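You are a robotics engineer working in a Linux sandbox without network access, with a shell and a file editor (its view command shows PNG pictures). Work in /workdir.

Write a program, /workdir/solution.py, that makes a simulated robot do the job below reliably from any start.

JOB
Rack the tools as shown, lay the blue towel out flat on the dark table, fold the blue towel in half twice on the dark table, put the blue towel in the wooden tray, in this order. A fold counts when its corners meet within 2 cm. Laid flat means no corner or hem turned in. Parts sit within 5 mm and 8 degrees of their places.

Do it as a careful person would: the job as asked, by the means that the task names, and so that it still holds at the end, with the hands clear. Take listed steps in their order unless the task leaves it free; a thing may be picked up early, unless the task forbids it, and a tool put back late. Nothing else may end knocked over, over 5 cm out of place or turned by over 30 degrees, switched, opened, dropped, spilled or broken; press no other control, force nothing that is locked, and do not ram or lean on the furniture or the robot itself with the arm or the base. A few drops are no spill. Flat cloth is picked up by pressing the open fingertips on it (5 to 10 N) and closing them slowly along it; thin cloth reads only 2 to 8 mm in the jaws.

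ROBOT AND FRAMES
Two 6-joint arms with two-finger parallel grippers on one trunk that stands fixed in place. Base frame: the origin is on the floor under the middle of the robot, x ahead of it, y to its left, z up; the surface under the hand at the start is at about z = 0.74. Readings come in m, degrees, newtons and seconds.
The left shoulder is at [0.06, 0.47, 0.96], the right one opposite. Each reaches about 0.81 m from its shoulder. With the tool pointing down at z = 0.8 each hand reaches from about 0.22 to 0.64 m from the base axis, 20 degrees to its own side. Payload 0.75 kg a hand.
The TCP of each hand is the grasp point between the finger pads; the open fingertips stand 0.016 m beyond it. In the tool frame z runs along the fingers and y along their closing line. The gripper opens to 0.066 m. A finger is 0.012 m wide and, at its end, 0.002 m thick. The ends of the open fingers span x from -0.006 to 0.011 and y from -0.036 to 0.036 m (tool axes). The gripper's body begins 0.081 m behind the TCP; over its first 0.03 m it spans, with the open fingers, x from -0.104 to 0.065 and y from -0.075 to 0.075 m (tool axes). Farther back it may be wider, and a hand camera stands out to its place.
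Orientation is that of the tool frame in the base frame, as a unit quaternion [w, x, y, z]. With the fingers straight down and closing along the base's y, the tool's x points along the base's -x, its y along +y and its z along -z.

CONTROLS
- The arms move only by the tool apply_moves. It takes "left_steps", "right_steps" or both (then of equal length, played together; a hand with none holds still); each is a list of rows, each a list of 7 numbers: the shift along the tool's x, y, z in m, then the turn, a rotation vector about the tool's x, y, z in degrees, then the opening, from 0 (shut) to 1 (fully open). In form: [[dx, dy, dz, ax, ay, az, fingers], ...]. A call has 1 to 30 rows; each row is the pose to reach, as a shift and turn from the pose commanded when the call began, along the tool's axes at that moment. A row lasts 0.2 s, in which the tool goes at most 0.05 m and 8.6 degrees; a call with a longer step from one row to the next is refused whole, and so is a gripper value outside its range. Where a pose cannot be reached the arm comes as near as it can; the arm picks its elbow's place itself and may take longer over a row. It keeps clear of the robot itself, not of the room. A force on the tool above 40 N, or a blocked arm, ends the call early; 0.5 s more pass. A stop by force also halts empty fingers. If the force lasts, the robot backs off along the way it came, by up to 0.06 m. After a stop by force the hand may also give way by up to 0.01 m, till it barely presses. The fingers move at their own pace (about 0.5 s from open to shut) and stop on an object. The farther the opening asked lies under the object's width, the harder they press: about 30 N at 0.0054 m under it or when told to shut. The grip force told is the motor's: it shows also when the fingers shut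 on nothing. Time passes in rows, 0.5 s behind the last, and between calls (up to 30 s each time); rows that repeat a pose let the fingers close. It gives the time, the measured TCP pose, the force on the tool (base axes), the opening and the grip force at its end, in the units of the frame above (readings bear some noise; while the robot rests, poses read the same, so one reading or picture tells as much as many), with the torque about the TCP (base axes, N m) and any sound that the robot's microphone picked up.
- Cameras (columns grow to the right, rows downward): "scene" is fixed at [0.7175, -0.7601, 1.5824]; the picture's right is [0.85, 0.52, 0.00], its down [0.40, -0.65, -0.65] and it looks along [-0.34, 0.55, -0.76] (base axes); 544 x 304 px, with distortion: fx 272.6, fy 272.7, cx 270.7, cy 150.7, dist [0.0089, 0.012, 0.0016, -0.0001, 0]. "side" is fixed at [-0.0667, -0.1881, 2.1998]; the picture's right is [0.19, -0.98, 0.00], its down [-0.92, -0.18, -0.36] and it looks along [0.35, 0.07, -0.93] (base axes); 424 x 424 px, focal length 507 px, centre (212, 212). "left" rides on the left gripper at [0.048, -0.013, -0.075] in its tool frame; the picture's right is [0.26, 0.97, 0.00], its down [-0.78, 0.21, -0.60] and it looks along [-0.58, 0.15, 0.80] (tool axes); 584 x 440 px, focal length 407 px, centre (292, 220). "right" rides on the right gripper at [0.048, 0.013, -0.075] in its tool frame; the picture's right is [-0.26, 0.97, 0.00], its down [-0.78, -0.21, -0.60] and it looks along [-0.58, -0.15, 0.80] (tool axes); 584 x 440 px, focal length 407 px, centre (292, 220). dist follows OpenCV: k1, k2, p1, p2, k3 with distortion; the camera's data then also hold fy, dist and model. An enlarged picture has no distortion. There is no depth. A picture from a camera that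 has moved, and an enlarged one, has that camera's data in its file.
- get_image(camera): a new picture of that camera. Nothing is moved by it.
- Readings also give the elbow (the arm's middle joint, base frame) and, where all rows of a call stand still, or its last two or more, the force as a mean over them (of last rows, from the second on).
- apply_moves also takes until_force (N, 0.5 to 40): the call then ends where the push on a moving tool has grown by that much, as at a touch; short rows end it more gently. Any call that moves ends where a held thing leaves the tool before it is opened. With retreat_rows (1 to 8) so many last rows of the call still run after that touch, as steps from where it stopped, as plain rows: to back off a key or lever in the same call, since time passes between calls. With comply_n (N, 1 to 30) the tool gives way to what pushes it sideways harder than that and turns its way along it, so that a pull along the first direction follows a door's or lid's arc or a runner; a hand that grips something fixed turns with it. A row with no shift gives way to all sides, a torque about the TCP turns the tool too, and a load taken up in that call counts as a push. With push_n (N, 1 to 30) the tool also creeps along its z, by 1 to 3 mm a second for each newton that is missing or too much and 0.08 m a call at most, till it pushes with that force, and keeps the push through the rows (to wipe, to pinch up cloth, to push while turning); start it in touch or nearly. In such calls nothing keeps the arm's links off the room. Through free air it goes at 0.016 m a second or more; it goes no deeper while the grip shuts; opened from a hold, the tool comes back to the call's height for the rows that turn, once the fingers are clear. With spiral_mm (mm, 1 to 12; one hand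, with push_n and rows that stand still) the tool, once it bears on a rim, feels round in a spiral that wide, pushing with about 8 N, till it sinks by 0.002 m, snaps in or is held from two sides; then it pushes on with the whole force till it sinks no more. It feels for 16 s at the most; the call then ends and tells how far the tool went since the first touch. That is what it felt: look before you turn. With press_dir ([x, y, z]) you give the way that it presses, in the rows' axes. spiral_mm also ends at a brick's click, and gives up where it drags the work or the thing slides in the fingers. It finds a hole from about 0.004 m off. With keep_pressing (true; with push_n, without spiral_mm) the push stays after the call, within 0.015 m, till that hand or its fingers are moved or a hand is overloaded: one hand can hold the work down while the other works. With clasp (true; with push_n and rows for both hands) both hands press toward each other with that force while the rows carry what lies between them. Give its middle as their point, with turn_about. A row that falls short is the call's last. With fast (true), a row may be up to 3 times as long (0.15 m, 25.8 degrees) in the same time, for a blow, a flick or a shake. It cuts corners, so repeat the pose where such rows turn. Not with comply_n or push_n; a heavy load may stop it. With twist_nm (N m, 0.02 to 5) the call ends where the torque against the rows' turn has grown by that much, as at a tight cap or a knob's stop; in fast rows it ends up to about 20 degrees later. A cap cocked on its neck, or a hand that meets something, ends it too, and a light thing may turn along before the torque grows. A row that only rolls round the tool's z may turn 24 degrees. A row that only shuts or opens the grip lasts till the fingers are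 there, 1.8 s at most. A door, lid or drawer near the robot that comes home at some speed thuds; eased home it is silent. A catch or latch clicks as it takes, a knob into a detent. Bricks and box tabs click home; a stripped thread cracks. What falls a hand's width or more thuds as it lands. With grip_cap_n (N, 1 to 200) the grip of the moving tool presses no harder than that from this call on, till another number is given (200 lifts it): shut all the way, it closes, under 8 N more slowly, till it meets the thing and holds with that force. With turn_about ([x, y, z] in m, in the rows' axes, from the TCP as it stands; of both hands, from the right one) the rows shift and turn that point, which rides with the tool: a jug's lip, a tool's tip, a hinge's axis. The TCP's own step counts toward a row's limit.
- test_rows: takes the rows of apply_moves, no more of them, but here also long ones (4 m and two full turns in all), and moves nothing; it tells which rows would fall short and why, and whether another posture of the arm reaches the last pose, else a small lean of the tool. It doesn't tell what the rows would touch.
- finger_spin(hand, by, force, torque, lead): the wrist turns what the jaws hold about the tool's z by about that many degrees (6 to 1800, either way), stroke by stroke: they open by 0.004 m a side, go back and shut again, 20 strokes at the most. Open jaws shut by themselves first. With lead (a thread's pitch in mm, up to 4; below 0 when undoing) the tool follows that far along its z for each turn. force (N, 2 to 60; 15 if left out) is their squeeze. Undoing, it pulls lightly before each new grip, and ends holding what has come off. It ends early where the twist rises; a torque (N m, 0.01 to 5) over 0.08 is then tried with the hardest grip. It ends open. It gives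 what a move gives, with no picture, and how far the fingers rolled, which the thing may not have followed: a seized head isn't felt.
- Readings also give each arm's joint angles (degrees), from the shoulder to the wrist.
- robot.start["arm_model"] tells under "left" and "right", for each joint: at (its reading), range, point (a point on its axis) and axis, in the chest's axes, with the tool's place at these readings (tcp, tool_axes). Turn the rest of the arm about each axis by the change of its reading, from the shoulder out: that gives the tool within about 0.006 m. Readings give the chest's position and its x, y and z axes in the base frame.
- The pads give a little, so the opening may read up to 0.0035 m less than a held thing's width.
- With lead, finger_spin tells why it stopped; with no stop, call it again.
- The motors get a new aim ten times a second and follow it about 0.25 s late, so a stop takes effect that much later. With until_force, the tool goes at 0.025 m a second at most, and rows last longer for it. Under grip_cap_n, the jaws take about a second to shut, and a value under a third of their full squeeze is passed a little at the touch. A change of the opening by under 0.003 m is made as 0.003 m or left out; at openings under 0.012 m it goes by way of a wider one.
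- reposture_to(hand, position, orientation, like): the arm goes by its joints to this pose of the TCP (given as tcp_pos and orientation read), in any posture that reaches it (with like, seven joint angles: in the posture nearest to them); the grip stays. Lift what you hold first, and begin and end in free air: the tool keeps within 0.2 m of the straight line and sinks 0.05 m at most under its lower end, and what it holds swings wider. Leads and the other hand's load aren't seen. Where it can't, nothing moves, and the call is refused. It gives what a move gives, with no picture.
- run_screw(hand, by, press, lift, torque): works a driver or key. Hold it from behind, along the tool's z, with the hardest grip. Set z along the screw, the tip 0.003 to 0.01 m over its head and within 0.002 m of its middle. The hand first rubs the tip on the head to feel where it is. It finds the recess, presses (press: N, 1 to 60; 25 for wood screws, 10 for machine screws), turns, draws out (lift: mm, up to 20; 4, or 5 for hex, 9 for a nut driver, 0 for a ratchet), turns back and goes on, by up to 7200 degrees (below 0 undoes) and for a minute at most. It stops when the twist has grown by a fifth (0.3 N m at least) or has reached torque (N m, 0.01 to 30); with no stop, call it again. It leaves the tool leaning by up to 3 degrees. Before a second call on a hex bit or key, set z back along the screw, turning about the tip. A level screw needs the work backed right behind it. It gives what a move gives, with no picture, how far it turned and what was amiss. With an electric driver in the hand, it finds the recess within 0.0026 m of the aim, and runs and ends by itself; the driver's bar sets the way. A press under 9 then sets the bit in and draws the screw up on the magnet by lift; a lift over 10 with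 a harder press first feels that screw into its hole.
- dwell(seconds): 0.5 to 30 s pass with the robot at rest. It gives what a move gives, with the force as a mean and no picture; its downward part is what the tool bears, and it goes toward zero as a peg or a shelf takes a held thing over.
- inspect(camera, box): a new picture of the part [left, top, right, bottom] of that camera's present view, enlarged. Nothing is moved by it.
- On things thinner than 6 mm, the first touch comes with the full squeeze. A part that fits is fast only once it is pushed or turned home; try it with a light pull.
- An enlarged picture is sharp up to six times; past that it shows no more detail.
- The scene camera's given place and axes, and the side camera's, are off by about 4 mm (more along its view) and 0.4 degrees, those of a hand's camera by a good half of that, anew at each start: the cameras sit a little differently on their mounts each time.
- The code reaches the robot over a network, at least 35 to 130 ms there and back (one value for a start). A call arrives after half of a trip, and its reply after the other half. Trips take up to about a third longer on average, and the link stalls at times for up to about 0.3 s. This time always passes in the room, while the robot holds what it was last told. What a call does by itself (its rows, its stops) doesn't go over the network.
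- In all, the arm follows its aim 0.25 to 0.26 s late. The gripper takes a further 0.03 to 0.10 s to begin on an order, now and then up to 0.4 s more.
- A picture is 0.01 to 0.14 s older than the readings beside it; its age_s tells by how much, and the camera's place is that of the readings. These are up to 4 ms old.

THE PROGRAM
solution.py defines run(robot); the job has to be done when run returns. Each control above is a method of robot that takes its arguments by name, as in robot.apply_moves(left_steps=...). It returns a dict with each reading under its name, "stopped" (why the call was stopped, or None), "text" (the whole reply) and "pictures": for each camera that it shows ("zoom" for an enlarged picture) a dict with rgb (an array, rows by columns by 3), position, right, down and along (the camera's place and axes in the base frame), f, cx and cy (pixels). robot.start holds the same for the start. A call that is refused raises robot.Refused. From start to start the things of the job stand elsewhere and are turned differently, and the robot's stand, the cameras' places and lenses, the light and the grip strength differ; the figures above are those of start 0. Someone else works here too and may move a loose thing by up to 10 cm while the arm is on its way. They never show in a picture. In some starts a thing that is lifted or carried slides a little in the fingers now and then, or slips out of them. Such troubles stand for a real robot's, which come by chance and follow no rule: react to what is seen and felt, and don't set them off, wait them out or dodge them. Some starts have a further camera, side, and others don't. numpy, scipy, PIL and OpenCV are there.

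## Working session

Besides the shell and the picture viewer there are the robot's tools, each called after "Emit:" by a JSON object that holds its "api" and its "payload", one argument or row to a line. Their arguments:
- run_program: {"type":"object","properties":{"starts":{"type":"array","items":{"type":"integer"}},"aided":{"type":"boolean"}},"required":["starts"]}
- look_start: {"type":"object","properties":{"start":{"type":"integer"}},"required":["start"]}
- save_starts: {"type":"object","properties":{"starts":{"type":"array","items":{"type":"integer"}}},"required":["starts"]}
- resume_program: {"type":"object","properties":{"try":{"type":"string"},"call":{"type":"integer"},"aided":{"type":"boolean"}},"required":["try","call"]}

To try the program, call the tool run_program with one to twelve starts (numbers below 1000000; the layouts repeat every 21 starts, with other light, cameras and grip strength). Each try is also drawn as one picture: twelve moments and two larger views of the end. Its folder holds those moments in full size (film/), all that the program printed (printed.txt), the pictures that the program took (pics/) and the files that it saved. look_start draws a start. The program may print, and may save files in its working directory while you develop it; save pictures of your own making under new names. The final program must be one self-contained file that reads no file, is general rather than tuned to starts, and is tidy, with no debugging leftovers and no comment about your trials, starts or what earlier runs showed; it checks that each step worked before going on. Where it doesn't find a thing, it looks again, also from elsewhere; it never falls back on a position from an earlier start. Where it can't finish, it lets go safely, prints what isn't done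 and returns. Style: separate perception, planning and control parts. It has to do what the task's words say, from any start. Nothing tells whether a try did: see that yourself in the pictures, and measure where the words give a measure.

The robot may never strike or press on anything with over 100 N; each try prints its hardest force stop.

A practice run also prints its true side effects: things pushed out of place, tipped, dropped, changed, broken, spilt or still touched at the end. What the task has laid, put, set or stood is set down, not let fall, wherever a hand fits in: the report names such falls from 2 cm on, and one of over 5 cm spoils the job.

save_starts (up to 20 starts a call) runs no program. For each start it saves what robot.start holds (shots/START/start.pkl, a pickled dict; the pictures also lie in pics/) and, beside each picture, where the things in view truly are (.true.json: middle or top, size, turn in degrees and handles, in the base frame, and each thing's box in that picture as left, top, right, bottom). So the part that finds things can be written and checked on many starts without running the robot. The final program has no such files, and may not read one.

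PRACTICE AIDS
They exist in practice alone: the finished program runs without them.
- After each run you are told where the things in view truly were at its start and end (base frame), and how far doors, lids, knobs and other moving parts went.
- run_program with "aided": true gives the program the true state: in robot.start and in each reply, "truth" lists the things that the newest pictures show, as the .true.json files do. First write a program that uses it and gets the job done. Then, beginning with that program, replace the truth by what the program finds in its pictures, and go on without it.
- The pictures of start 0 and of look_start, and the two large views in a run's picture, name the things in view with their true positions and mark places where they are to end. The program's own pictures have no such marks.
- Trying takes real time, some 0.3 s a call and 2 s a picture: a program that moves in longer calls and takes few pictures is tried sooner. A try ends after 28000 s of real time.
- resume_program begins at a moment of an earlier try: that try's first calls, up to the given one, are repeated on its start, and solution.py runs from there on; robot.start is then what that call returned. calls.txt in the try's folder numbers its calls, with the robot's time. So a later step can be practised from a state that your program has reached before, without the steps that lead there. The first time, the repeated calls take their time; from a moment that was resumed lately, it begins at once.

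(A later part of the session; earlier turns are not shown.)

```bash
cd /workdir; sed -n 262,306p src/r_towel.py; cat src/h_towel_plan.py
```

```text
        corners = {}
        for hand in HANDS:
            self.let_go([hand])
            view = self.view_from_above(hand, np.array([end + free - 0.03, centre[1] + SIDE[hand] * 0.15]), 0.30)
            towel = view and TowelMap([view])
            if not (towel and towel.found and towel.outline[:, 0].max() > TABLE_FRONT + 0.12):
                raise Slip
            corners[hand] = towel.outer_corner([1.0, SIDE[hand]])
            note('far', hand, corners[hand], corners_now(self, False))  #DEV
            self.pin({hand: corners[hand]}, (centre[0] + TOWEL_SHORT / 2 - end - free) * AHEAD)
        self.drag(corners, centre)

    def set_down(self, centre):
        """Put on the table whatever the hands still hold, and open them."""
        idle = [hand for hand in HANDS if not self.holds(hand)]
        for hand in idle:
            if self.arms[hand].grip == 0 or self.arms[hand].fingertip[2] < TABLE_Z + 0.03:
                self.let_go([hand])
        for hand in sorted(HANDS, key=lambda hand: -self.arms[hand].fingertip[0]):
            arm = self.arms[hand]
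            if self.holding() == [hand] and (arm.fingertip[2] > TABLE_Z + 0.08 or arm.fingertip[0] < TABLE_FRONT + 0.03):
                self.park(OTHER[hand])
                with suppress(Slip, Trouble):
                    for height in (max(arm.fingertip[2] - CLOTH_Z, 0.40), 0.04):
                        self.carry({hand: self.yaws()[hand]}, np.zeros(2), [(centre + [0.03, 0.05 * SIDE[hand]], height)])
            if arm.grip == 0:
                self.let_go([hand])

    def pick_heap(self, towel):
        """Pinch an outer tip of the heap with the right hand, a true corner if one shows."""
        rim = towel.outline[::6]
        share, inward, _ = towel.around(rim)
        places = rim + TIP_DEPTH * inward
        cost = 12.0 * share + sum(2.0 * (length(places - miss) < 0.04) for miss in self.misses)
        cost -= sum(1.5 * (length(rim - corner.place) < 0.008) for corner in towel.corners() if corner.flaw < 1.0)
        found = self.plan({"right": (places, inward, cost)})
        if found is None:
            raise Trouble("the towel is out of reach")
        self.park("left")
        self.pinch(self.hover(found))

    def hang_and_draw(self, tip, way):
        """Let the towel hang from the right hand, then draw it over the table's edge so that its lowest tip trails."""
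        arm, none = self.arms["right"], np.zeros(2)
        shoulder, here = arm.model.shoulder[:2], arm.fingertip[:2]
# ======================================================================================
# Planning: where and how to work the towel
# ======================================================================================

PINCH_OPENING = 0.056
PACKET_OPENING, PACKET_DEPTH, PACKET_STEP = 0.060, 0.046, 0.002
PACKET_THICKNESS = 0.007  # the least that the jaws read with all layers of the folded towel in them
FIRST_FOLD_X = 0.445
# The way of the hand that lays the folded towel in the tray: how far beyond the tray's middle, and how high.
TRAY_PATH = ((-0.25, 0.21), (-0.20, 0.165), (-0.12, 0.09), (-0.05, 0.05), (0.075, 0.028))
CLOTH_SQUEEZE = 15.0
TIP_DEPTH = 0.040  # from a tip of the cloth to the middle of a pinch that closes toward it
SIDE_INSET, HEM_INSET = 0.022, 0.036  # from the short and the long edge to the middle of a pinch at a true corner
FINGER_HALF_WIDTH = 0.005
FOLD_INSET, OPEN_INSET = 0.008, 0.018  # from the strip's closed and its open edge to the pinches that make the second fold
RIDGE_DRAW = 0.010  # so far the pinch at the closed edge is drawn outward, which raises the ridge at the open one
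TOP_SHORTER = (0.0035, 0.002)  # each fold lies so far from the middle, toward the half that comes to lie on top
TILT_CREEP = 0.00012  # for each degree of tilt, pressed fingers end so much farther out
BEFORE_TABLE = TABLE_FRONT - 0.04  # cloth that hangs here is wiped straight by the table's edge as it is drawn on
AHEAD, LEFTWARD = np.eye(2)

# A posture on the cloth, and the side (along the tool's y) of the inner finger.
Pinch = namedtuple("Pinch", "posture inner cost")
# The yaws of the hands that hold the cloth, the way from the right one to the left, how far the cloth hangs down,
# and whether the two tips of each hand are to stay level.
Hang = namedtuple("Hang", "yaws apart drop upright")


def beyond_reach(planner, places, reach):
    return np.maximum(length(places - planner.model.shoulder[:2]) - reach, 0.0)


def plan_lane(planners, room):
    """A free strip along which the right hand can draw out the towel: where its tip is to end, and the direction."""
    x, y, angle = options(np.arange(0.33, 0.44, 0.01), np.arange(-0.12, 0.20, 0.01), np.arange(-60.0, -19.0, 5.0))
    tip, way = np.stack([x, y], -1), direction(angle)
    entry = tip - way * ((x - BEFORE_TABLE) / way[:, 0])[:, None]
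    strip = entry[:, None] + np.linspace(0.0, 1.0, 14)[:, None] * (tip + 0.39 * way - entry)[:, None]
    cost = np.maximum(0.10 - room.distance(at_height(strip, TABLE_Z), ["base plate"]), 0.0).max(-1)
    cost += 2.0 * (beyond_reach(planners["right"], entry, 0.70) + beyond_reach(planners["right"], strip[:, -1], 0.66)
                   + beyond_reach(planners["left"], tip + 0.06 * way, 0.58))
    best = np.argmin(cost + 0.01 * np.abs(angle + 45.0) / 20 + 0.05 * length(tip - [0.36, 0.04]))
    return tip[best], way[best]


def plan_spot(planners, room):
    """Middle of the place for the flat towel, whose long edges run along the table's front edge."""
    centre = np.stack(options(np.arange(0.405, 0.426, 0.005), np.arange(-0.20, 0.16, 0.005)), -1)
    half = np.array([TOWEL_SHORT, TOWEL_LONG]) / 2
    cost = 2.0 * room.crowding(centre - 0.02 * AHEAD, half + 0.02 * AHEAD, 0.04) + 0.4 * room.crowding(centre, half, 0.10)
    for hand in HANDS:
        hold = centre + (half - 0.025) * [1.0, SIDE[hand]]
        cost += (beyond_reach(planners[hand], hold, 0.56) / 0.15) ** 2 + 0.5 * room.crowding(hold, 0.0, 0.10, over=0.85)
    return centre[np.argmin(cost + 0.2 * length(centre - [0.42, -0.02]) + 25.0 * np.maximum(0.415 - centre[:, 0], 0.0))]


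def plan_run(planners, room, y):
    """How far out the hanging towel may touch down, to be drawn toward the robot from there."""
    x = np.arange(0.50, 0.605, 0.01)
    middle = np.stack([x, 0 * x + y], -1)
    cost = np.maximum.accumulate(room.crowding(middle, (0.01, TOWEL_LONG / 2), 0.04))
    cost += sum(3.0 * beyond_reach(planners[hand], middle + SIDE[hand] * 0.16 * LEFTWARD, 0.65) for hand in HANDS)
    return x[np.argmin(cost - x)]


def ridge_choices(planner, place, along, slack):
    """Postures for a pinch that raises a ridge about along this way, with the lower corners of the fingers at the place."""
    flip, off, tilt = options((0.0, 180.0), np.unique(np.linspace(-slack, slack, 5)), np.arange(-45.0, 46.0, 3.0))
    yaw = bearing(along) + flip + off
    poses = tool_at(at_height(place - TILT_CREEP * tilt[:, None] * direction(yaw), CLOTH_Z), attitude(yaw, tilt))
    poses = Pose(poses.p - poses.R[..., 0] * FINGER_HALF_WIDTH * np.clip(tilt / 4, -1.0, 1.0)[:, None], poses.R)
    ranking = planner.ranked(poses, (tilt / 30) ** 2 + np.abs(off) / 8, gap=0.006, most=100, opening=PINCH_OPENING, touch_table=True, other=False)
    return [Pinch(choice.posture, 1.0, choice.cost) for choice in ranking]


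def plan_ridge(planners, far_place, near_place):
    """Which hand is to pinch at the far place, and a Pinch for each hand (or None)."""
    along = unit(far_place - near_place)
    plans = [(far, choose_together(planners, {far: ridge_choices(planners[far], far_place, along, 0.0),
                                              OTHER[far]: ridge_choices(planners[OTHER[far]], near_place, along, 24.0)}, 0.024)) for far in HANDS]
    return min(plans, key=lambda plan: sum(pinch.cost for pinch in plan[1].values()) if plan[1] else np.inf)


def pinch_choices(planner, places, inward, cost=0.0, later_turn=0.0, slack=25.0, anchored=False, onward=0.0, z=CLOTH_Z, **how):
    """Postures for a pinch at one of the places that closes about along the inward way, the best first.

    The fingers start either side of the place and meet there; if anchored, they meet where the inner one starts.
    The hand has to be able to go on by the onward shift.
    """
    places, inward = np.atleast_2d(places), np.atleast_2d(inward)
    index, flip, off, tilt = options(np.arange(len(places)), (-90.0, 90.0), np.unique(np.linspace(-slack, slack, 11)), np.arange(-24.0, 43.0, 6.0))
    closing = bearing(inward)[index] + off
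    follow = direction(closing) * anchored * PINCH_OPENING / 2 + onward
    creep = direction(closing + flip) * TILT_CREEP * tilt[:, None]
    poses = tool_at(at_height(places[index] - creep, z), attitude(closing + flip, tilt))
    roll = wrap(closing + flip - planner.model.heading(places[index]))
    cost = (np.broadcast_to(cost, len(places))[index] + np.abs(off) / 20 + np.abs(tilt) / 30 + np.abs(roll) / 200
            + np.maximum(np.maximum(np.abs(roll), np.abs(roll + later_turn)) - 110.0, 0.0) / 20)
    fine = planner.usable(Pose(poses.p + at_height(follow, 0.0), poses.R))[1] > 0
    fine &= places[index, 0] - np.abs(direction(closing)[:, 0]) * PINCH_OPENING / 2 > TABLE_FRONT + 0.008
    return [Pinch(choice.posture, -np.sign(flip[choice.index]), choice.cost)
            for choice in planner.ranked(poses, np.where(fine, cost, np.inf), gap=0.006, most=40, opening=PINCH_OPENING, touch_table=True, **how)]


def grip_at(corner):
    """Place and inward way of a pinch at this end of a long edge. It closes along the short edge, so that this hangs straight."""
    short_edge = across(corner.long_edge) * np.sign(across(corner.long_edge) @ corner.inward)
    return corner.place + SIDE_INSET * corner.long_edge + HEM_INSET * short_edge, short_edge


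def plan_pinches(planners, places, **how):
    """A Pinch for each hand at its (places, inward ways[, cost, later turn]), or None."""
    return choose_together(planners, {hand: pinch_choices(planners[hand], *place, **how) for hand, place in places.items()})


def scooping(level, inner, outward, gaps):
    """From a level pose with the jaws open: poses for these gaps that keep the inner fingertip in place and the outer one lower by a step."""
    lean = np.degrees(np.arcsin(PACKET_STEP / np.maximum(gaps, 0.020)))
    axes = turn(2, bearing(outward)) @ turn(1, lean) @ turn(2, -bearing(outward)) @ level.R
    pin = level.p + level.R @ (FINGERTIP + [0.0, inner * gaps[0] / 2, 0.0])
    return Pose(pin - axes @ FINGERTIP - axes[..., 1] * inner * np.maximum(gaps, 0.010)[:, None] / 2, axes)


def plan_scoop(planner, pin, outward):
    """A level Pinch with the inner finger at the pin, from which the hand can go on to scoop; None if there is none."""
    for pinch in pinch_choices(planner, pin + PACKET_OPENING / 2 * outward, -outward, slack=0.0, other=False):
        poses = scooping(planner.model.forward(pinch.posture), pinch.inner, outward, np.linspace(PACKET_OPENING, 0.020, 5))
        if planner.usable(poses)[1].min() > 3.0:
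            return {planner.arm.hand: pinch}
    return None


def hold_choices(planner, place, yaw, like, slack, upright, roll):
    """Postures with the fingertips at the place, at about this yaw and much like the posture given.

    If upright, both tips are level. The wrist rolls no farther than so much, since a full turn would twist the cloth.
    """
    axes = planner.model.forward(like).R
    pointing = turn(2, upright * (yaw - yaw_of(axes))) @ axes[:, 2]
    off, toward, angle = options(np.linspace(-slack, slack, 7), (0.0, 180.0) if upright else np.arange(-80.0, 81.0, 20.0), np.arange(0.0, 100.0, 6.0))
    poses = tool_at(place, tipped(yaw + off, toward + (yaw + off if upright else planner.model.heading(place)), angle))
    cost = np.abs(off) / 15 + angle / 40 + length(poses.R[:, :, 2] - pointing) * 2.0
    cost[np.abs(planner.model.inverse(poses)[:, 5] - like[5]) > roll] = np.inf
    return planner.ranked(poses, cost, gap=0.005, most=60, touch_table=True, other=False)


def plan_holds(planners, places, yaws, like, upright=False):
    """Postures in which the hands hold the cloth at these places, much like the postures given."""
    for gap, *how in ((0.024, 10.0, upright, 220.0), (0.016, 10.0, False, 220.0), (0.012, 60.0, False, 220.0), (0.012, 60.0, False, 360.0)):
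        found = choose_together(planners, {hand: hold_choices(planners[hand], places[hand], yaw, like[hand], *how) for hand, yaw in yaws.items()}, gap)
        if found is not None:
            return {hand: choice.posture for hand, choice in found.items()}
    note("no hold", places, yaws)  #DEV
    raise Trouble("the arms cannot hold the towel there")


def carrying_paths(planners, starts, goals, splits=2):
    """Paths for the hands that hold the cloth. The distance between two hands changes evenly, and the arms keep apart."""
    models = {hand: planners[hand].model for hand in goals}
    paths = {hand: models[hand].glide(starts[hand], goal) for hand, goal in goals.items()}
    if len(goals) == 1:
        return paths
    t, half = np.linspace(0.0, 1.0, PATH_POINTS)[:, None], PATH_POINTS // 2
    tools = {hand: models[hand].forward(paths[hand]) for hand in HANDS}
    left, right = (tools[hand].p + tools[hand].R @ FINGERTIP for hand in HANDS)
    span = unit(left - right) * ((1 - t) * length(left[0] - right[0]) + t * length(left[-1] - right[-1]))
    tips = {hand: (left + right + SIDE[hand] * span) / 2 for hand in HANDS}
    paths = {hand: models[hand].glide(starts[hand], goals[hand], tips[hand] - tools[hand].R @ FINGERTIP) for hand in HANDS}
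    gaps = planners["left"].gap_to_other(paths["left"], paths["right"])
    if not splits or gaps.min() > min(gaps[0], gaps[-1], 0.014) - 0.002:
        return paths
    halfway = plan_holds(planners, {hand: tips[hand][half] for hand in HANDS}, {hand: yaw_of(tools[hand].R[half]) for hand in HANDS},
                         {hand: paths[hand][half] for hand in HANDS})
    first, second = (carrying_paths(planners, *ends, splits - 1) for ends in ((starts, halfway), (halfway, goals)))
    return {hand: np.concatenate([first[hand], second[hand][1:]])[::2] for hand in HANDS}


def plan_packet(planners, room):
    """Where the middle of the second fold is to lie, for the right hand to take the folded towel from there."""
    fold = np.stack(options([0.485], np.arange(-0.10, 0.06, 0.005)), -1)
    cost = room.crowding(fold - 0.13 * AHEAD, (0.13, 0.075), 0.04)
    return fold[np.argmin(cost + (beyond_reach(planners["right"], fold, 0.57) / 0.10) ** 2 + 0.5 * np.abs(fold[:, 1]))]
```

```bash
cd /workdir; cat src/m_control.py; cat exp/dev.py exp/dev2.py exp/dev3.py
```

```text
# ======================================================================================
# Control: moving the arms
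# ======================================================================================

NO_CAP = 200.0  # the grip cap that leaves the full squeeze
SLACK = np.array([0.12, 0.85, 0.37, 0.1, 0.15, 0.1])  # how far each joint's friction lets it trail its command, either way
JOINT_STIFFNESS = 4.0  # N m a degree
TOOL_STIFFNESS = 800.0  # N a metre, upward


class Arm:
    """What is known of one arm: its model, the joint angles last commanded and the latest readings."""

    def __init__(self, hand, start):
        self.hand = hand
        self.model = ArmModel(hand, start)
        self.take_readings(start)
        self.command = self.joints
        self.command_known = True
        self.slack, self.sag = np.zeros((2, 6))
        self.grip = self.width

    def take_readings(self, reply):
        w, x, y, z = reply[self.hand + "_orientation"]
        self.read = Pose(np.array(reply[self.hand + "_tcp_pos"]), Rotation.from_quat([x, y, z, w]).as_matrix())
        self.angles = [float(angle) for angle in reply[self.hand + "_joint angles"]]
        self.force = np.array(reply.get(self.hand + "_mean force", reply[self.hand + "_force"]))
        self.width = reply[self.hand + "_gripper_width"]
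        self.squeeze = reply[self.hand + "_finger_force"]

    @property
    def joints(self):
        return self.model.true_joints(self.read, self.angles)

    @property
    def command(self):
        """The true joint angles that the arm would have without the sag and friction of its joints."""
        return self._sent + self.model.errors[:6]

    @command.setter
    def command(self, q):
        self._sent = q - self.model.errors[:6]

    @property
    def pose(self):
        """Where the tool truly is."""
        return self.model.forward(self.joints)

    @property
    def aim(self):
        return self.model.forward(self.command)

    @property
    def fingertip(self):
        return self.pose.p + self.pose.R @ FINGERTIP

    def allowing_for_lag(self, target):
        """The aim that brings the tool to the target if it keeps its present lag."""
        pose, aim = self.pose, self.aim
        return Pose(target.p + aim.p - pose.p, aim.R @ pose.R.T @ target.R)

    def take_commands(self, path):
        """Note the commands that were just run. Over short moves the sag is averaged, since each ends a little off by chance."""
        weight = 1.0 if np.abs(path[-1] - self.command).max() > 4.0 else 0.75
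        for step in np.diff(np.vstack([self.command, path]), axis=0):
            self.slack = np.clip(self.slack + step, -SLACK, SLACK)
        self.command = path[-1]
        self.sag += weight * (self.command - self.slack - self.joints - self.sag)

    def leading(self, target):
        """Commands that take up the joints' slack at once and then lead the tool straight to the target."""
        path = self.model.straight(self.joints, target)
        way = path[-1] - (self.command - self.slack - self.sag)
        return np.vstack([self.command, path + self.sag + np.where(np.abs(way) > 0.06, np.sign(way) * SLACK, self.slack)])

    def give_under(self, force):
        """How far the commands have to run ahead of the joints for a push of this force straight down."""
        heights = self.model.forward(self.joints + 0.01 * np.vstack([np.zeros(6), np.eye(6)])).p[:, 2]
        return force * (heights[0] - heights[1:]) / np.radians(0.01) / JOINT_STIFFNESS

    def rows(self, path, grips):
        p, R = self.model.forward(self._sent)
        poses = self.model.forward(path - self.model.errors[:6])
        shifts, turns = (poses.p - p) @ R, to_rotvec(R.T @ poses.R)
        return np.column_stack([shifts, turns, np.clip(grips / MAX_OPENING, 0.0, 1.0)]).tolist()


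def eased(count):
    """Fractions of a way for so many rows, with a gentle start and end."""
    speed = np.minimum(np.minimum(np.arange(count) + 1, count - np.arange(count)), 2.5)
    return np.cumsum(speed) / speed.sum()


def resampled(path, fractions):
    return np.stack([np.interp(fractions, np.linspace(0.0, 1.0, len(path)), column) for column in path.T], -1)


class Body:
    """Both arms and the cameras. All poses and angles are true ones; the readings' errors are dealt with here."""

    ROW_TIME = 0.2

    def __init__(self, robot):
        self.robot = robot
        self.room = Room()
        self.arms = {hand: Arm(hand, robot.start) for hand in HANDS}
        self.models = {hand: arm.model for hand, arm in self.arms.items()}
        self.planners = {hand: Planner(self.arms[hand], self.arms[OTHER[hand]], self.room) for hand in HANDS}
        self.fixed_cameras = [name for name in robot.start["pictures"] if name not in HANDS]
        self.reply = robot.start

    def _call(self, name, **arguments):
        try:
            self.reply = getattr(self.robot, name)(**arguments)
        except self.robot.Refused as refusal:
            note('REFUSED', name, refusal)  #DEV
            raise Trouble("the robot refused a call: %s" % refusal) from refusal
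        for arm in self.arms.values():
            arm.take_readings(self.reply)

    def look(self, camera, box=None):
        """A new view, or this part of it enlarged, with the robot's own parts marked as blocked."""
        if box is None:
            picture = self.robot.get_image(camera=camera)["pictures"][camera]
        else:
            picture = self.robot.inspect(camera=camera, box=box)["pictures"]["zoom"]
        view = View(picture, self.models[camera], self.arms[camera].width) if camera in HANDS else View(picture)
        for hand, arm in self.arms.items():
            if hand != camera:
                view.hide_balls(*arm.model.balls(arm.joints, arm.width))
        return view

    def wait(self, seconds):
        self._call("dwell", seconds=seconds)

    def play(self, rows, grips=None, **how):
        """Run rows of joint angles, the same number for each hand. Returns whether all of them were run."""
        count = len(next(iter(rows.values())))
        grips = {hand: np.broadcast_to((grips or {}).get(hand, self.arms[hand].grip), count) for hand in rows}
        for part in np.array_split(np.arange(count), -(-count // 30)):
            steps = {hand + "_steps": self.arms[hand].rows(rows[hand][part], grips[hand][part]) for hand in rows}
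            self._call("apply_moves", **steps, **how)
            cut_short = bool(self.reply["stopped"]) or any("out of reach" in key for key in self.reply)
            for hand in rows:
                arm = self.arms[hand]
                arm.grip = float(grips[hand][part[-1]])
                arm.take_commands(rows[hand][part])
                if cut_short:
                    arm.command, arm.command_known, arm.sag = arm.joints, False, np.zeros(6)
                elif "push_n" in how:
                    aim = arm.aim
                    way = aim.R @ how.get("press_dir", (0.0, 0.0, 1.0))
                    crept = way * ((arm.pose.p - aim.p) @ way + 0.003)
                    arm.command, arm.command_known = arm.model.inverse(Pose(aim.p + crept, aim.R)), False
            if cut_short:
                return False
        return True

    def follow(self, paths, speed=0.2, hold=0, grips=None, **how):
        """Lead the hands along their paths in step, at this speed at the most, and stay for some rows."""
        fine = np.linspace(0.0, 1.0, 129)
        costs = np.full(128, 1e-4)
        for hand, path in paths.items():
            q = resampled(path, fine)
            p, R = self.models[hand].forward(q)
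            costs = np.max([costs, length(np.diff(p, axis=0)) / (speed * self.ROW_TIME), np.abs(np.diff(q, axis=0)).max(1) / 12.0,
                            length(to_rotvec(np.swapaxes(R[:-1], 1, 2) @ R[1:])) / 7.8], 0)
        count = int(np.ceil(costs.sum()))
        while np.diff(eased(count), prepend=0.0).max() * costs.sum() > 1.0:
            count += 1
        stations = np.interp(np.append(eased(count), [1.0] * hold) * costs.sum(), np.append(0.0, np.cumsum(costs)), fine)
        return self.play({hand: resampled(path, stations) for hand, path in paths.items()}, grips, **how)

    def glide(self, goals, speed=0.2, hold=0, grips=None):
        """Go straight to these postures."""
        paths = {hand: self.models[hand].glide(self.arms[hand].command, goal) for hand, goal in goals.items()}
        return self.follow(paths, speed, hold, grips)

    def travel(self, goals, speed=0.2, hold=0, grips=None, gap=0.03, **how):
        """Go to these postures by free routes; both arms at once if they keep clear of each other that way."""
        for hand in goals:
            self.regain_command(hand)
        if len(goals) == 2:
            paths = {hand: self.planners[hand].route(goal, gap, other=False, **how) for hand, goal in goals.items()}
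            apart = [self.planners["left"].clearance(paths["left"], other=other, **how) for other in (paths["right"], False)]
            if (apart[0] >= np.minimum(apart[1], min(apart[0][0], apart[0][-1], 0.03))).all():
                return self.follow(paths, speed, hold, grips)
        order = sorted(goals, key=lambda hand: -self.planners[hand].clearance(goals[hand], **how))
        return all([self.follow({hand: self.planners[hand].route(goals[hand], gap, **how)}, speed, hold, grips) for hand in order])

    def shift(self, aims, speed=0.1, hold=0, grips=None, **how):
        """Move the aims straight to poses nearby."""
        paths = {hand: self.models[hand].straight(self.arms[hand].command, aim) for hand, aim in aims.items()}
        for hand, path in paths.items():
            if np.abs(np.diff(path, axis=0)).max() > 20.0:
                paths[hand] = self.models[hand].glide(self.arms[hand].command, path[-1])
        return self.follow(paths, speed, hold, grips, **how)

    def lift(self, hands, height, speed=0.1, **how):
        """Raise the hands by this height, or by as much of it as their joints allow."""
        aims = {}
        for hand in hands:
            arm = self.arms[hand]
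            ease = arm.model.ease(arm.model.straight(arm.command, raised(arm.aim, height)))
            aims[hand] = raised(arm.aim, height * np.cumprod(ease[1:] > min(ease[0], 0.0) - 1.0).mean())
        return self.shift(aims, speed, **how)

    def settle(self, targets, speed=0.08, **how):
        """Move so that the tools, not just their aims, come to the targets."""
        return self.shift({hand: self.arms[hand].allowing_for_lag(t) for hand, t in targets.items()}, speed, 1, **how)

    def steer(self, targets, speed=0.08):
        """Bring the tools straight to targets nearby, as exactly as the joints' friction allows."""
        return self.follow({hand: self.arms[hand].leading(target) for hand, target in targets.items()}, speed, 1)

    def home_in(self, hand, target, tolerance):
        """Come down to just over the target, and try for a while to get plumb over it within the tolerance."""
        for count, height in enumerate((0.009, 0.0045, 0.004, 0.0035, 0.003, 0.003)):
            if count < 2 or length((self.arms[hand].pose.p - target.p)[:2]) > tolerance:
                self.steer({hand: raised(target, height)})
                miss(self, hand, raised(target, height))  #DEV

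    def sink(self, hand, goal, force, beyond=0.0):
        """Go plumb down to the goal or so far beyond, pushing with up to this force or till something clicks; then ease off.

        Returns how far over the goal the tool stays, and whether there was a click.
        """
        arm, push, click = self.arms[hand], 0.0, False
        for _ in range(25):
            height, more = arm.pose.p[2] - goal.p[2], min(4.0, force + 0.5 - push)
            if click or push >= force or height < 0.0015 - beyond:
                break
            if push > 2.5:
                plumb = 0.6 * (arm.model.inverse(raised(goal, height)) - arm.joints)
                went = self.follow({hand: np.array([arm.command, arm.command + plumb + arm.give_under(more)])}, 0.08, 1)
            else:
                push, more = push / 2, min(more, TOOL_STIFFNESS * (height + beyond))
                went = self.steer({hand: raised(goal, height - more / TOOL_STIFFNESS)})
            push = max(push + more - TOOL_STIFFNESS * (height - (arm.pose.p[2] - goal.p[2])), 0.0) * went
            click = "snap" in (self.reply.get("heard") or "")
            miss(self, hand, goal, 'push %.0f' % push)  #DEV
            if not went:
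                break
        if push > 2.5:
            self.follow({hand: np.array([arm.command, arm.command - arm.give_under(np.clip(arm.force[2], 0.0, push))])}, 0.08, 1)
            miss(self, hand, goal, 'eased')  #DEV
        return arm.pose.p[2] - goal.p[2], click

    def set_grips(self, grips, rows=1, **how):
        """Open or shut the fingers evenly over so many rows, the arms at rest."""
        t = np.arange(1, rows + 1) / rows
        ramps = {hand: self.arms[hand].grip + t * (grip - self.arms[hand].grip) for hand, grip in grips.items()}
        return self.play({hand: np.tile(self.arms[hand].command, (rows, 1)) for hand in grips}, ramps, **how)

    def pushing(self, hands, force, way=-UP):
        """What a call needs to push with this force: one hand this way, two hands each along its fingers."""
        first, *others = hands
        return {"push_n": force} if others else {"push_n": force, "press_dir": (self.arms[first].aim.R.T @ way).tolist()}

    def press(self, hands, force, rows, way=-UP, **how):
        """Creep on till the tools push with that force."""
        return self.set_grips({hand: self.arms[hand].grip for hand in hands}, rows, **self.pushing(hands, force, way), **how)

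    def regain_command(self, hand):
        """In free air, give the arm an absolute pose again after a call that ended at an unknown one."""
        arm = self.arms[hand]
        if not arm.command_known:
            pose = raised(arm.read, 0.008)
            x, y, z, w = Rotation.from_matrix(pose.R).as_quat()
            with suppress(Trouble):
                self._call("reposture_to", hand=hand, position=pose.p.tolist(), orientation=[w, x, y, z], like=arm.angles)
                arm.command, arm.command_known = arm.model.inverse(pose) + arm.model.errors[:6], True


import pickle, time, os, sys, traceback
np.set_printoptions(precision=4,suppress=True,linewidth=200)
class Spy:
    def __init__(s,robot):
        s.r=robot;s.start=robot.start;s.Refused=robot.Refused;s.truth={};s.body=None
        if robot.start.get('t',1)>0:
            z=pickle.load(open('/workdir/cal/start%s.pkl'%hashlib_key(robot),'rb')) if os.path.exists('/workdir/cal/start%s.pkl'%hashlib_key(robot)) else pickle.load(open('/workdir/shots/%s/start.pkl'%hashlib_key(robot),'rb'))
            s.start={**z,**robot.start,'pictures':z['pictures'],'arm_model':z['arm_model']}
        elif int(hashlib_key(robot))>39: pickle.dump(dict(robot.start),open('/workdir/cal/start%s.pkl'%hashlib_key(robot),'wb'))
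        s.f=open('log.stream','wb');s.n=0;s.t=robot.start.get('t',0);s.rec('start',{},s.start,0)
    def rec(s,name,k,r,w):
        d=dict(r);d['pictures']={c:{a:(cv2.imencode('.png',v)[1] if a=='rgb' else v) for a,v in p.items()} for c,p in r.get('pictures',{}).items()};d['wall']=w
        if s.body: d['errors']={h:m.errors.copy() for h,m in s.body.models.items()}
        for t in r.get('truth') or []: s.truth[t['name']+('T' if 'top' in t else '')]=t
        s.t=r.get('t',s.t)
        pickle.dump((name,k,d),s.f);s.f.flush()
    def __getattr__(s,name):
        def f(**k):
            if s.t>globals().get('TMAX',1e9): raise SystemExit('time cap')
            t=time.time();r=getattr(s.r,name)(**k);s.n+=1;s.rec(name,k,r,time.time()-t)
            ex={a:b for a,b in r.items() if not a.startswith(('left_','right_','chest','truth','text','pictures','taken','stops so','stopped in')) and 'joints allow' not in a and a!='t' and b}
            if ex: note('   !',ex)
            return r
        return f
_F=None;SPY=None
def note(*a):
    global _F
    if _F is None: _F=open('o.txt','w')
    print(f'[{SPY.n} {SPY.t:.0f}s]' if SPY else '',*a,file=_F,flush=True)
def show(b,h,tag=''):
    a=b.arms[h];note(tag,h,'pos',(a.pose.p*1e3).round(1),'lag',((a.pose.p-a.aim.p)*1e3).round(1),'F',a.force.round(1),'w',a.width,b.reply[h+'_finger_force'])
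def run(robot):
    global SPY
    SPY=Spy(robot);t=time.time();c=time.process_time()
    try: main(SPY)
    except SystemExit as e: note(e)
    except BaseException: note(traceback.format_exc());print(traceback.format_exc()[-200:])
    print('wall %.0f cpu %.0f'%(time.time()-t,time.process_time()-c))
def boot(robot):
    b=Body(robot);robot.body=b;cv2.setNumThreads(1)
    f='/workdir/cal/%s.pkl'%hashlib_key(robot)
    if robot.start['t']>0:
        for h,e in pickle.load(open(f,'rb')).items(): b.models[h].errors=e
        for h in HANDS:
            b.arms[h].command_known=False
            if b.arms[h].width<.015: b.arms[h].grip=0
        return b,None
    if os.path.exists(f) and not globals().get('SURVEY_ALWAYS'):
        for h,e in pickle.load(open(f,'rb')).items(): b.models[h].errors=e
        return b,None
    views,m=survey(b);note('matches',m,*[b.models[h].errors.round(3) for h in HANDS])
    pickle.dump({h:b.models[h].errors for h in HANDS},open(f,'wb'))
    return b,views
def hashlib_key(robot): return os.path.basename(os.getcwd()).split('start')[1].split('_')[0]
def true_room(b,robot):
    import sys;sys.path.insert(0,'/workdir/tools');from lay import things
    T=things(int(hashlib_key(robot))%21);T.update(things(int(hashlib_key(robot))%21+21) if int(hashlib_key(robot))%21<19 else {})
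    for n,t in T.items():
        if 'size' in t and 'centre' in t:
            s=t['size'];b.room.solids[n]=[Solid(t['centre'],t['foot_top_z'][1],(0,0),0,s[0]/2) if s[0]==s[1] else Solid(t['centre'],t['foot_top_z'][1],(s[0]/2,s[1]/2),t['yaw'])]
    t=T['wooden tray'];b.room.solids['wooden tray']=solids_of(SHAPES['tray'],Pose(at_height(t['centre'],TABLE_Z),turn(2,t['yaw'])))
    return T
def corners(robot): return ' '.join(str(c) for c in (np.array(robot.truth['blue towel']['own_corners'])*1000).round().astype(int))+' open %s'%robot.truth['blue towel']['lies_open'] if 'blue towel' in robot.truth else ''
def plan_pinch(pl,*a,**k):
    c=pinch_choices(pl,*a,**k);return (0,c[0]) if c else None
def tc(robot,k=None):
    c=np.array(robot.truth['blue towel']['own_corners']);return c if k is None else c[k]
def snap(b,h,tag=''):
    b.look(h);note(tag,'w %.4f'%b.arms[h].width,'F',b.arms[h].force.round(0),'tip',(b.arms[h].fingertip*1e3).round(0),corners(b.robot))
def ramp(b,grips,step=.005,hold=0):
    n=max(int(np.ceil(max(abs(b.arms[h].grip-g) for h,g in grips.items())/step)),1)
    qv=np.outer(np.arange(n+hold)%2,np.eye(6)[5])*0.8
    b.play({h:b.arms[h].command+qv for h in grips},{h:np.append(np.linspace(b.arms[h].grip,g,n+1)[1:],[g]*hold) for h,g in grips.items()})
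def down(b,h,place,closing,opening,depth=-.005,slack=10):
    f=plan_pinch(b.planners[h],place,direction(closing),slack=slack,other=False);t=b.models[h].forward(f[1].posture)
    b.travel({h:b.models[h].inverse(raised(t,.06))},hold=1,grips={h:opening},gap=.015)
    for z in (.025,.008,depth): b.settle({h:raised(t,z)})
    return t
def move(b,h,d,speed=.06,**k):
    a=b.arms[h].aim;b.shift({h:Pose(a.p+np.array(d),a.R)},speed,1,**k)
def variant():
    import fcntl
    with open('/workdir/exp/counter','r+') as f:
        fcntl.flock(f,fcntl.LOCK_EX);n=int(f.read() or 0);f.seek(0);f.write(str(n+1));f.truncate()
    note('variant',n);print('variant',n);return n
def remove(b,T,name,to,h='left'):
    t=T[name];c=np.array(t['centre']);b.room.solids.pop(name)
    f=plan_pinch(b.planners[h],c[:2],direction(0.),slack=90.,z=c[2]-.005,other=False);p=b.models[h].forward(f[1].posture)
    b.travel({h:b.models[h].inverse(raised(p,.09))},hold=1,grips={h:.066},gap=.015);b.settle({h:p});b.set_grips({h:0.});b.lift([h],.15)
    q=Pose(at_height(to,p.p[2]+.01),p.R);b.travel({h:b.models[h].inverse(raised(q,.12))},gap=.01);b.settle({h:q});b.set_grips({h:.066});b.lift([h],.15)
def shove(b,T,name,d,h='left'):
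    t=T[name];c=np.array(t['centre']);b.room.solids.pop(name)
    f=plan_pinch(b.planners[h],c[:2],direction(0.),slack=90.,z=t['foot_top_z'][1],other=False);p=b.models[h].forward(f[1].posture)
    b.travel({h:b.models[h].inverse(raised(p,.05))},hold=1,grips={h:.02},gap=.015);b.settle({h:raised(p,.01)});b.settle({h:raised(p,-.006)});move(b,h,d);b.lift([h],.1)
def edge_pinch(b,W,h,edge,way,d=.036,out=.012,L=5.,F=8.,an=1):
    a=b.arms[h];op=d+out
    f=plan_pinch(b.planners[h],edge+(d-op/2)*way,way,slack=0.,other=False);t=b.models[h].forward(f[1].posture);s=f[1].inner;W.inner[h]=s
    t=raised(tool_at(t.p+t.R@FINGERTIP,t.R@turn(0,-s*L)),op/2*abs(np.sin(np.radians(L)))-.002)
    b.travel({h:b.models[h].inverse(raised(t,.035))},hold=1,grips={h:op},gap=.005)
    for z in (.01,-.001): b.settle({h:raised(t,z)})
    b.press([h],F,4);l0=s*np.degrees(np.arcsin(a.pose.R[2,1]));b.look(h)
    W.work_fingers([h],np.append(np.linspace(op,0,9)[1:],[0.]*3),F,an,grip_cap_n=15);b.look(h)
    note('edge %.1f/%.0f'%(a.width*1e3,a.squeeze),'lean %.1f'%l0,'tip',(a.fingertip*1e3).round(),'off %.0f'%((a.fingertip[:2]-edge)@way*1e3),corners(b.robot))
VAR={}
def spread_of(robot):
    c=tc(robot);return 'D01 %.0f D23 %.0f D03 %.0f D12 %.0f max %.0f'%(*[1e3*length(c[i]-c[j]) for i,j in ((0,1),(2,3),(0,3),(1,2))],1e3*length(c[:,None]-c).max())
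def tray_of(T):
    t=T['wooden tray'];return Rectangle(np.array(t['centre'][:2]),turn(2,t['yaw'])[:2,:2].T,0)
NAMES={'stand':'tool stand','shaker':'small shaker','strainer':'strainer top','jigger':'copper jigger','muddler':'walnut muddler','spoon':'short bar spoon','cap':'shaker cap','tray':'wooden tray','leaflet':'leaflet'}
def miss(b,h,t,tag=''):
    a=b.arms[h];note('  miss',((a.pose.p-t.p)*1e3).round(1),to_rotvec(a.pose.R@t.R.T).round(1),'F',a.force.round(0),tag)
def told(b,name,pose):
    t=b.robot.truth.get(NAMES[name])
    if not t: return ''
    mid=pose.p+pose.R@(UP*(SHAFT_Z-.001 if name=='spoon' else t['size'][2]/2 if name=='stand' else SHAPES[name].height/2))
    return 'est-true %s tilt %.1f/%s'%(((mid-t['centre'])*1e3).round(1),np.degrees(np.arccos(min(pose.R[2,2],1))),t.get('tilt'))
def seated(b,name):
    T=b.robot.truth;t=T.get(NAMES[name]);s=T.get('tool stand')
    if not(t and s): return ''
    d=(np.array(t['centre'])-s['centre'])@turn(2,s['yaw']);w=HOLES['shaker'][:2] if name in STACK else HOLES[name][:2] if name in HOLES else (0,FORK_Y)
    return '%s foot %.3f tilt %s%s'%(((d[:2]-w)*1e3).round(1),t['foot_top_z'][0],t.get('tilt'),' yaw %.0f'%wrap(t['yaw']-s['yaw']) if name=='spoon' else '')
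def true_wall(b):
    import sys;sys.path.insert(0,'/workdir/tools');from lay import things
    b.room.wall_y=things(int(hashlib_key(None))%21)['dark tableT']['top'][1]+.74
def offset(b,name):
    T=b.robot.truth;t=T.get(NAMES[name]);s=T.get(NAMES[PARTS[name].support])
    if PARTS[name].support=='stand' or not(t and s): return seated(b,name)
    return '%s foot %.3f tilt %s/%s'%(((np.array(t['centre'])-s['centre'])[:2]*1e3).round(1),t['foot_top_z'][0],t.get('tilt'),s.get('tilt'))
def foot_off(b,name):
    T=b.robot.truth;t=T.get(NAMES[name]);s=T.get(NAMES[PARTS[name].support])
    if not(t and s): return ''
    c=np.array(s['centre'])+(turn(2,s['yaw'])@at_height(HOLES[name][:2],0) if name in HOLES else 0)
    return 'TRUE %s tilt %s'%(((np.array(t['centre'])-c)[:2]*1e3).round(1),t.get('tilt'))

def corners_now(W,look=True):
    if look: W.body.look('scene')
    return corners(W.body.robot)
```

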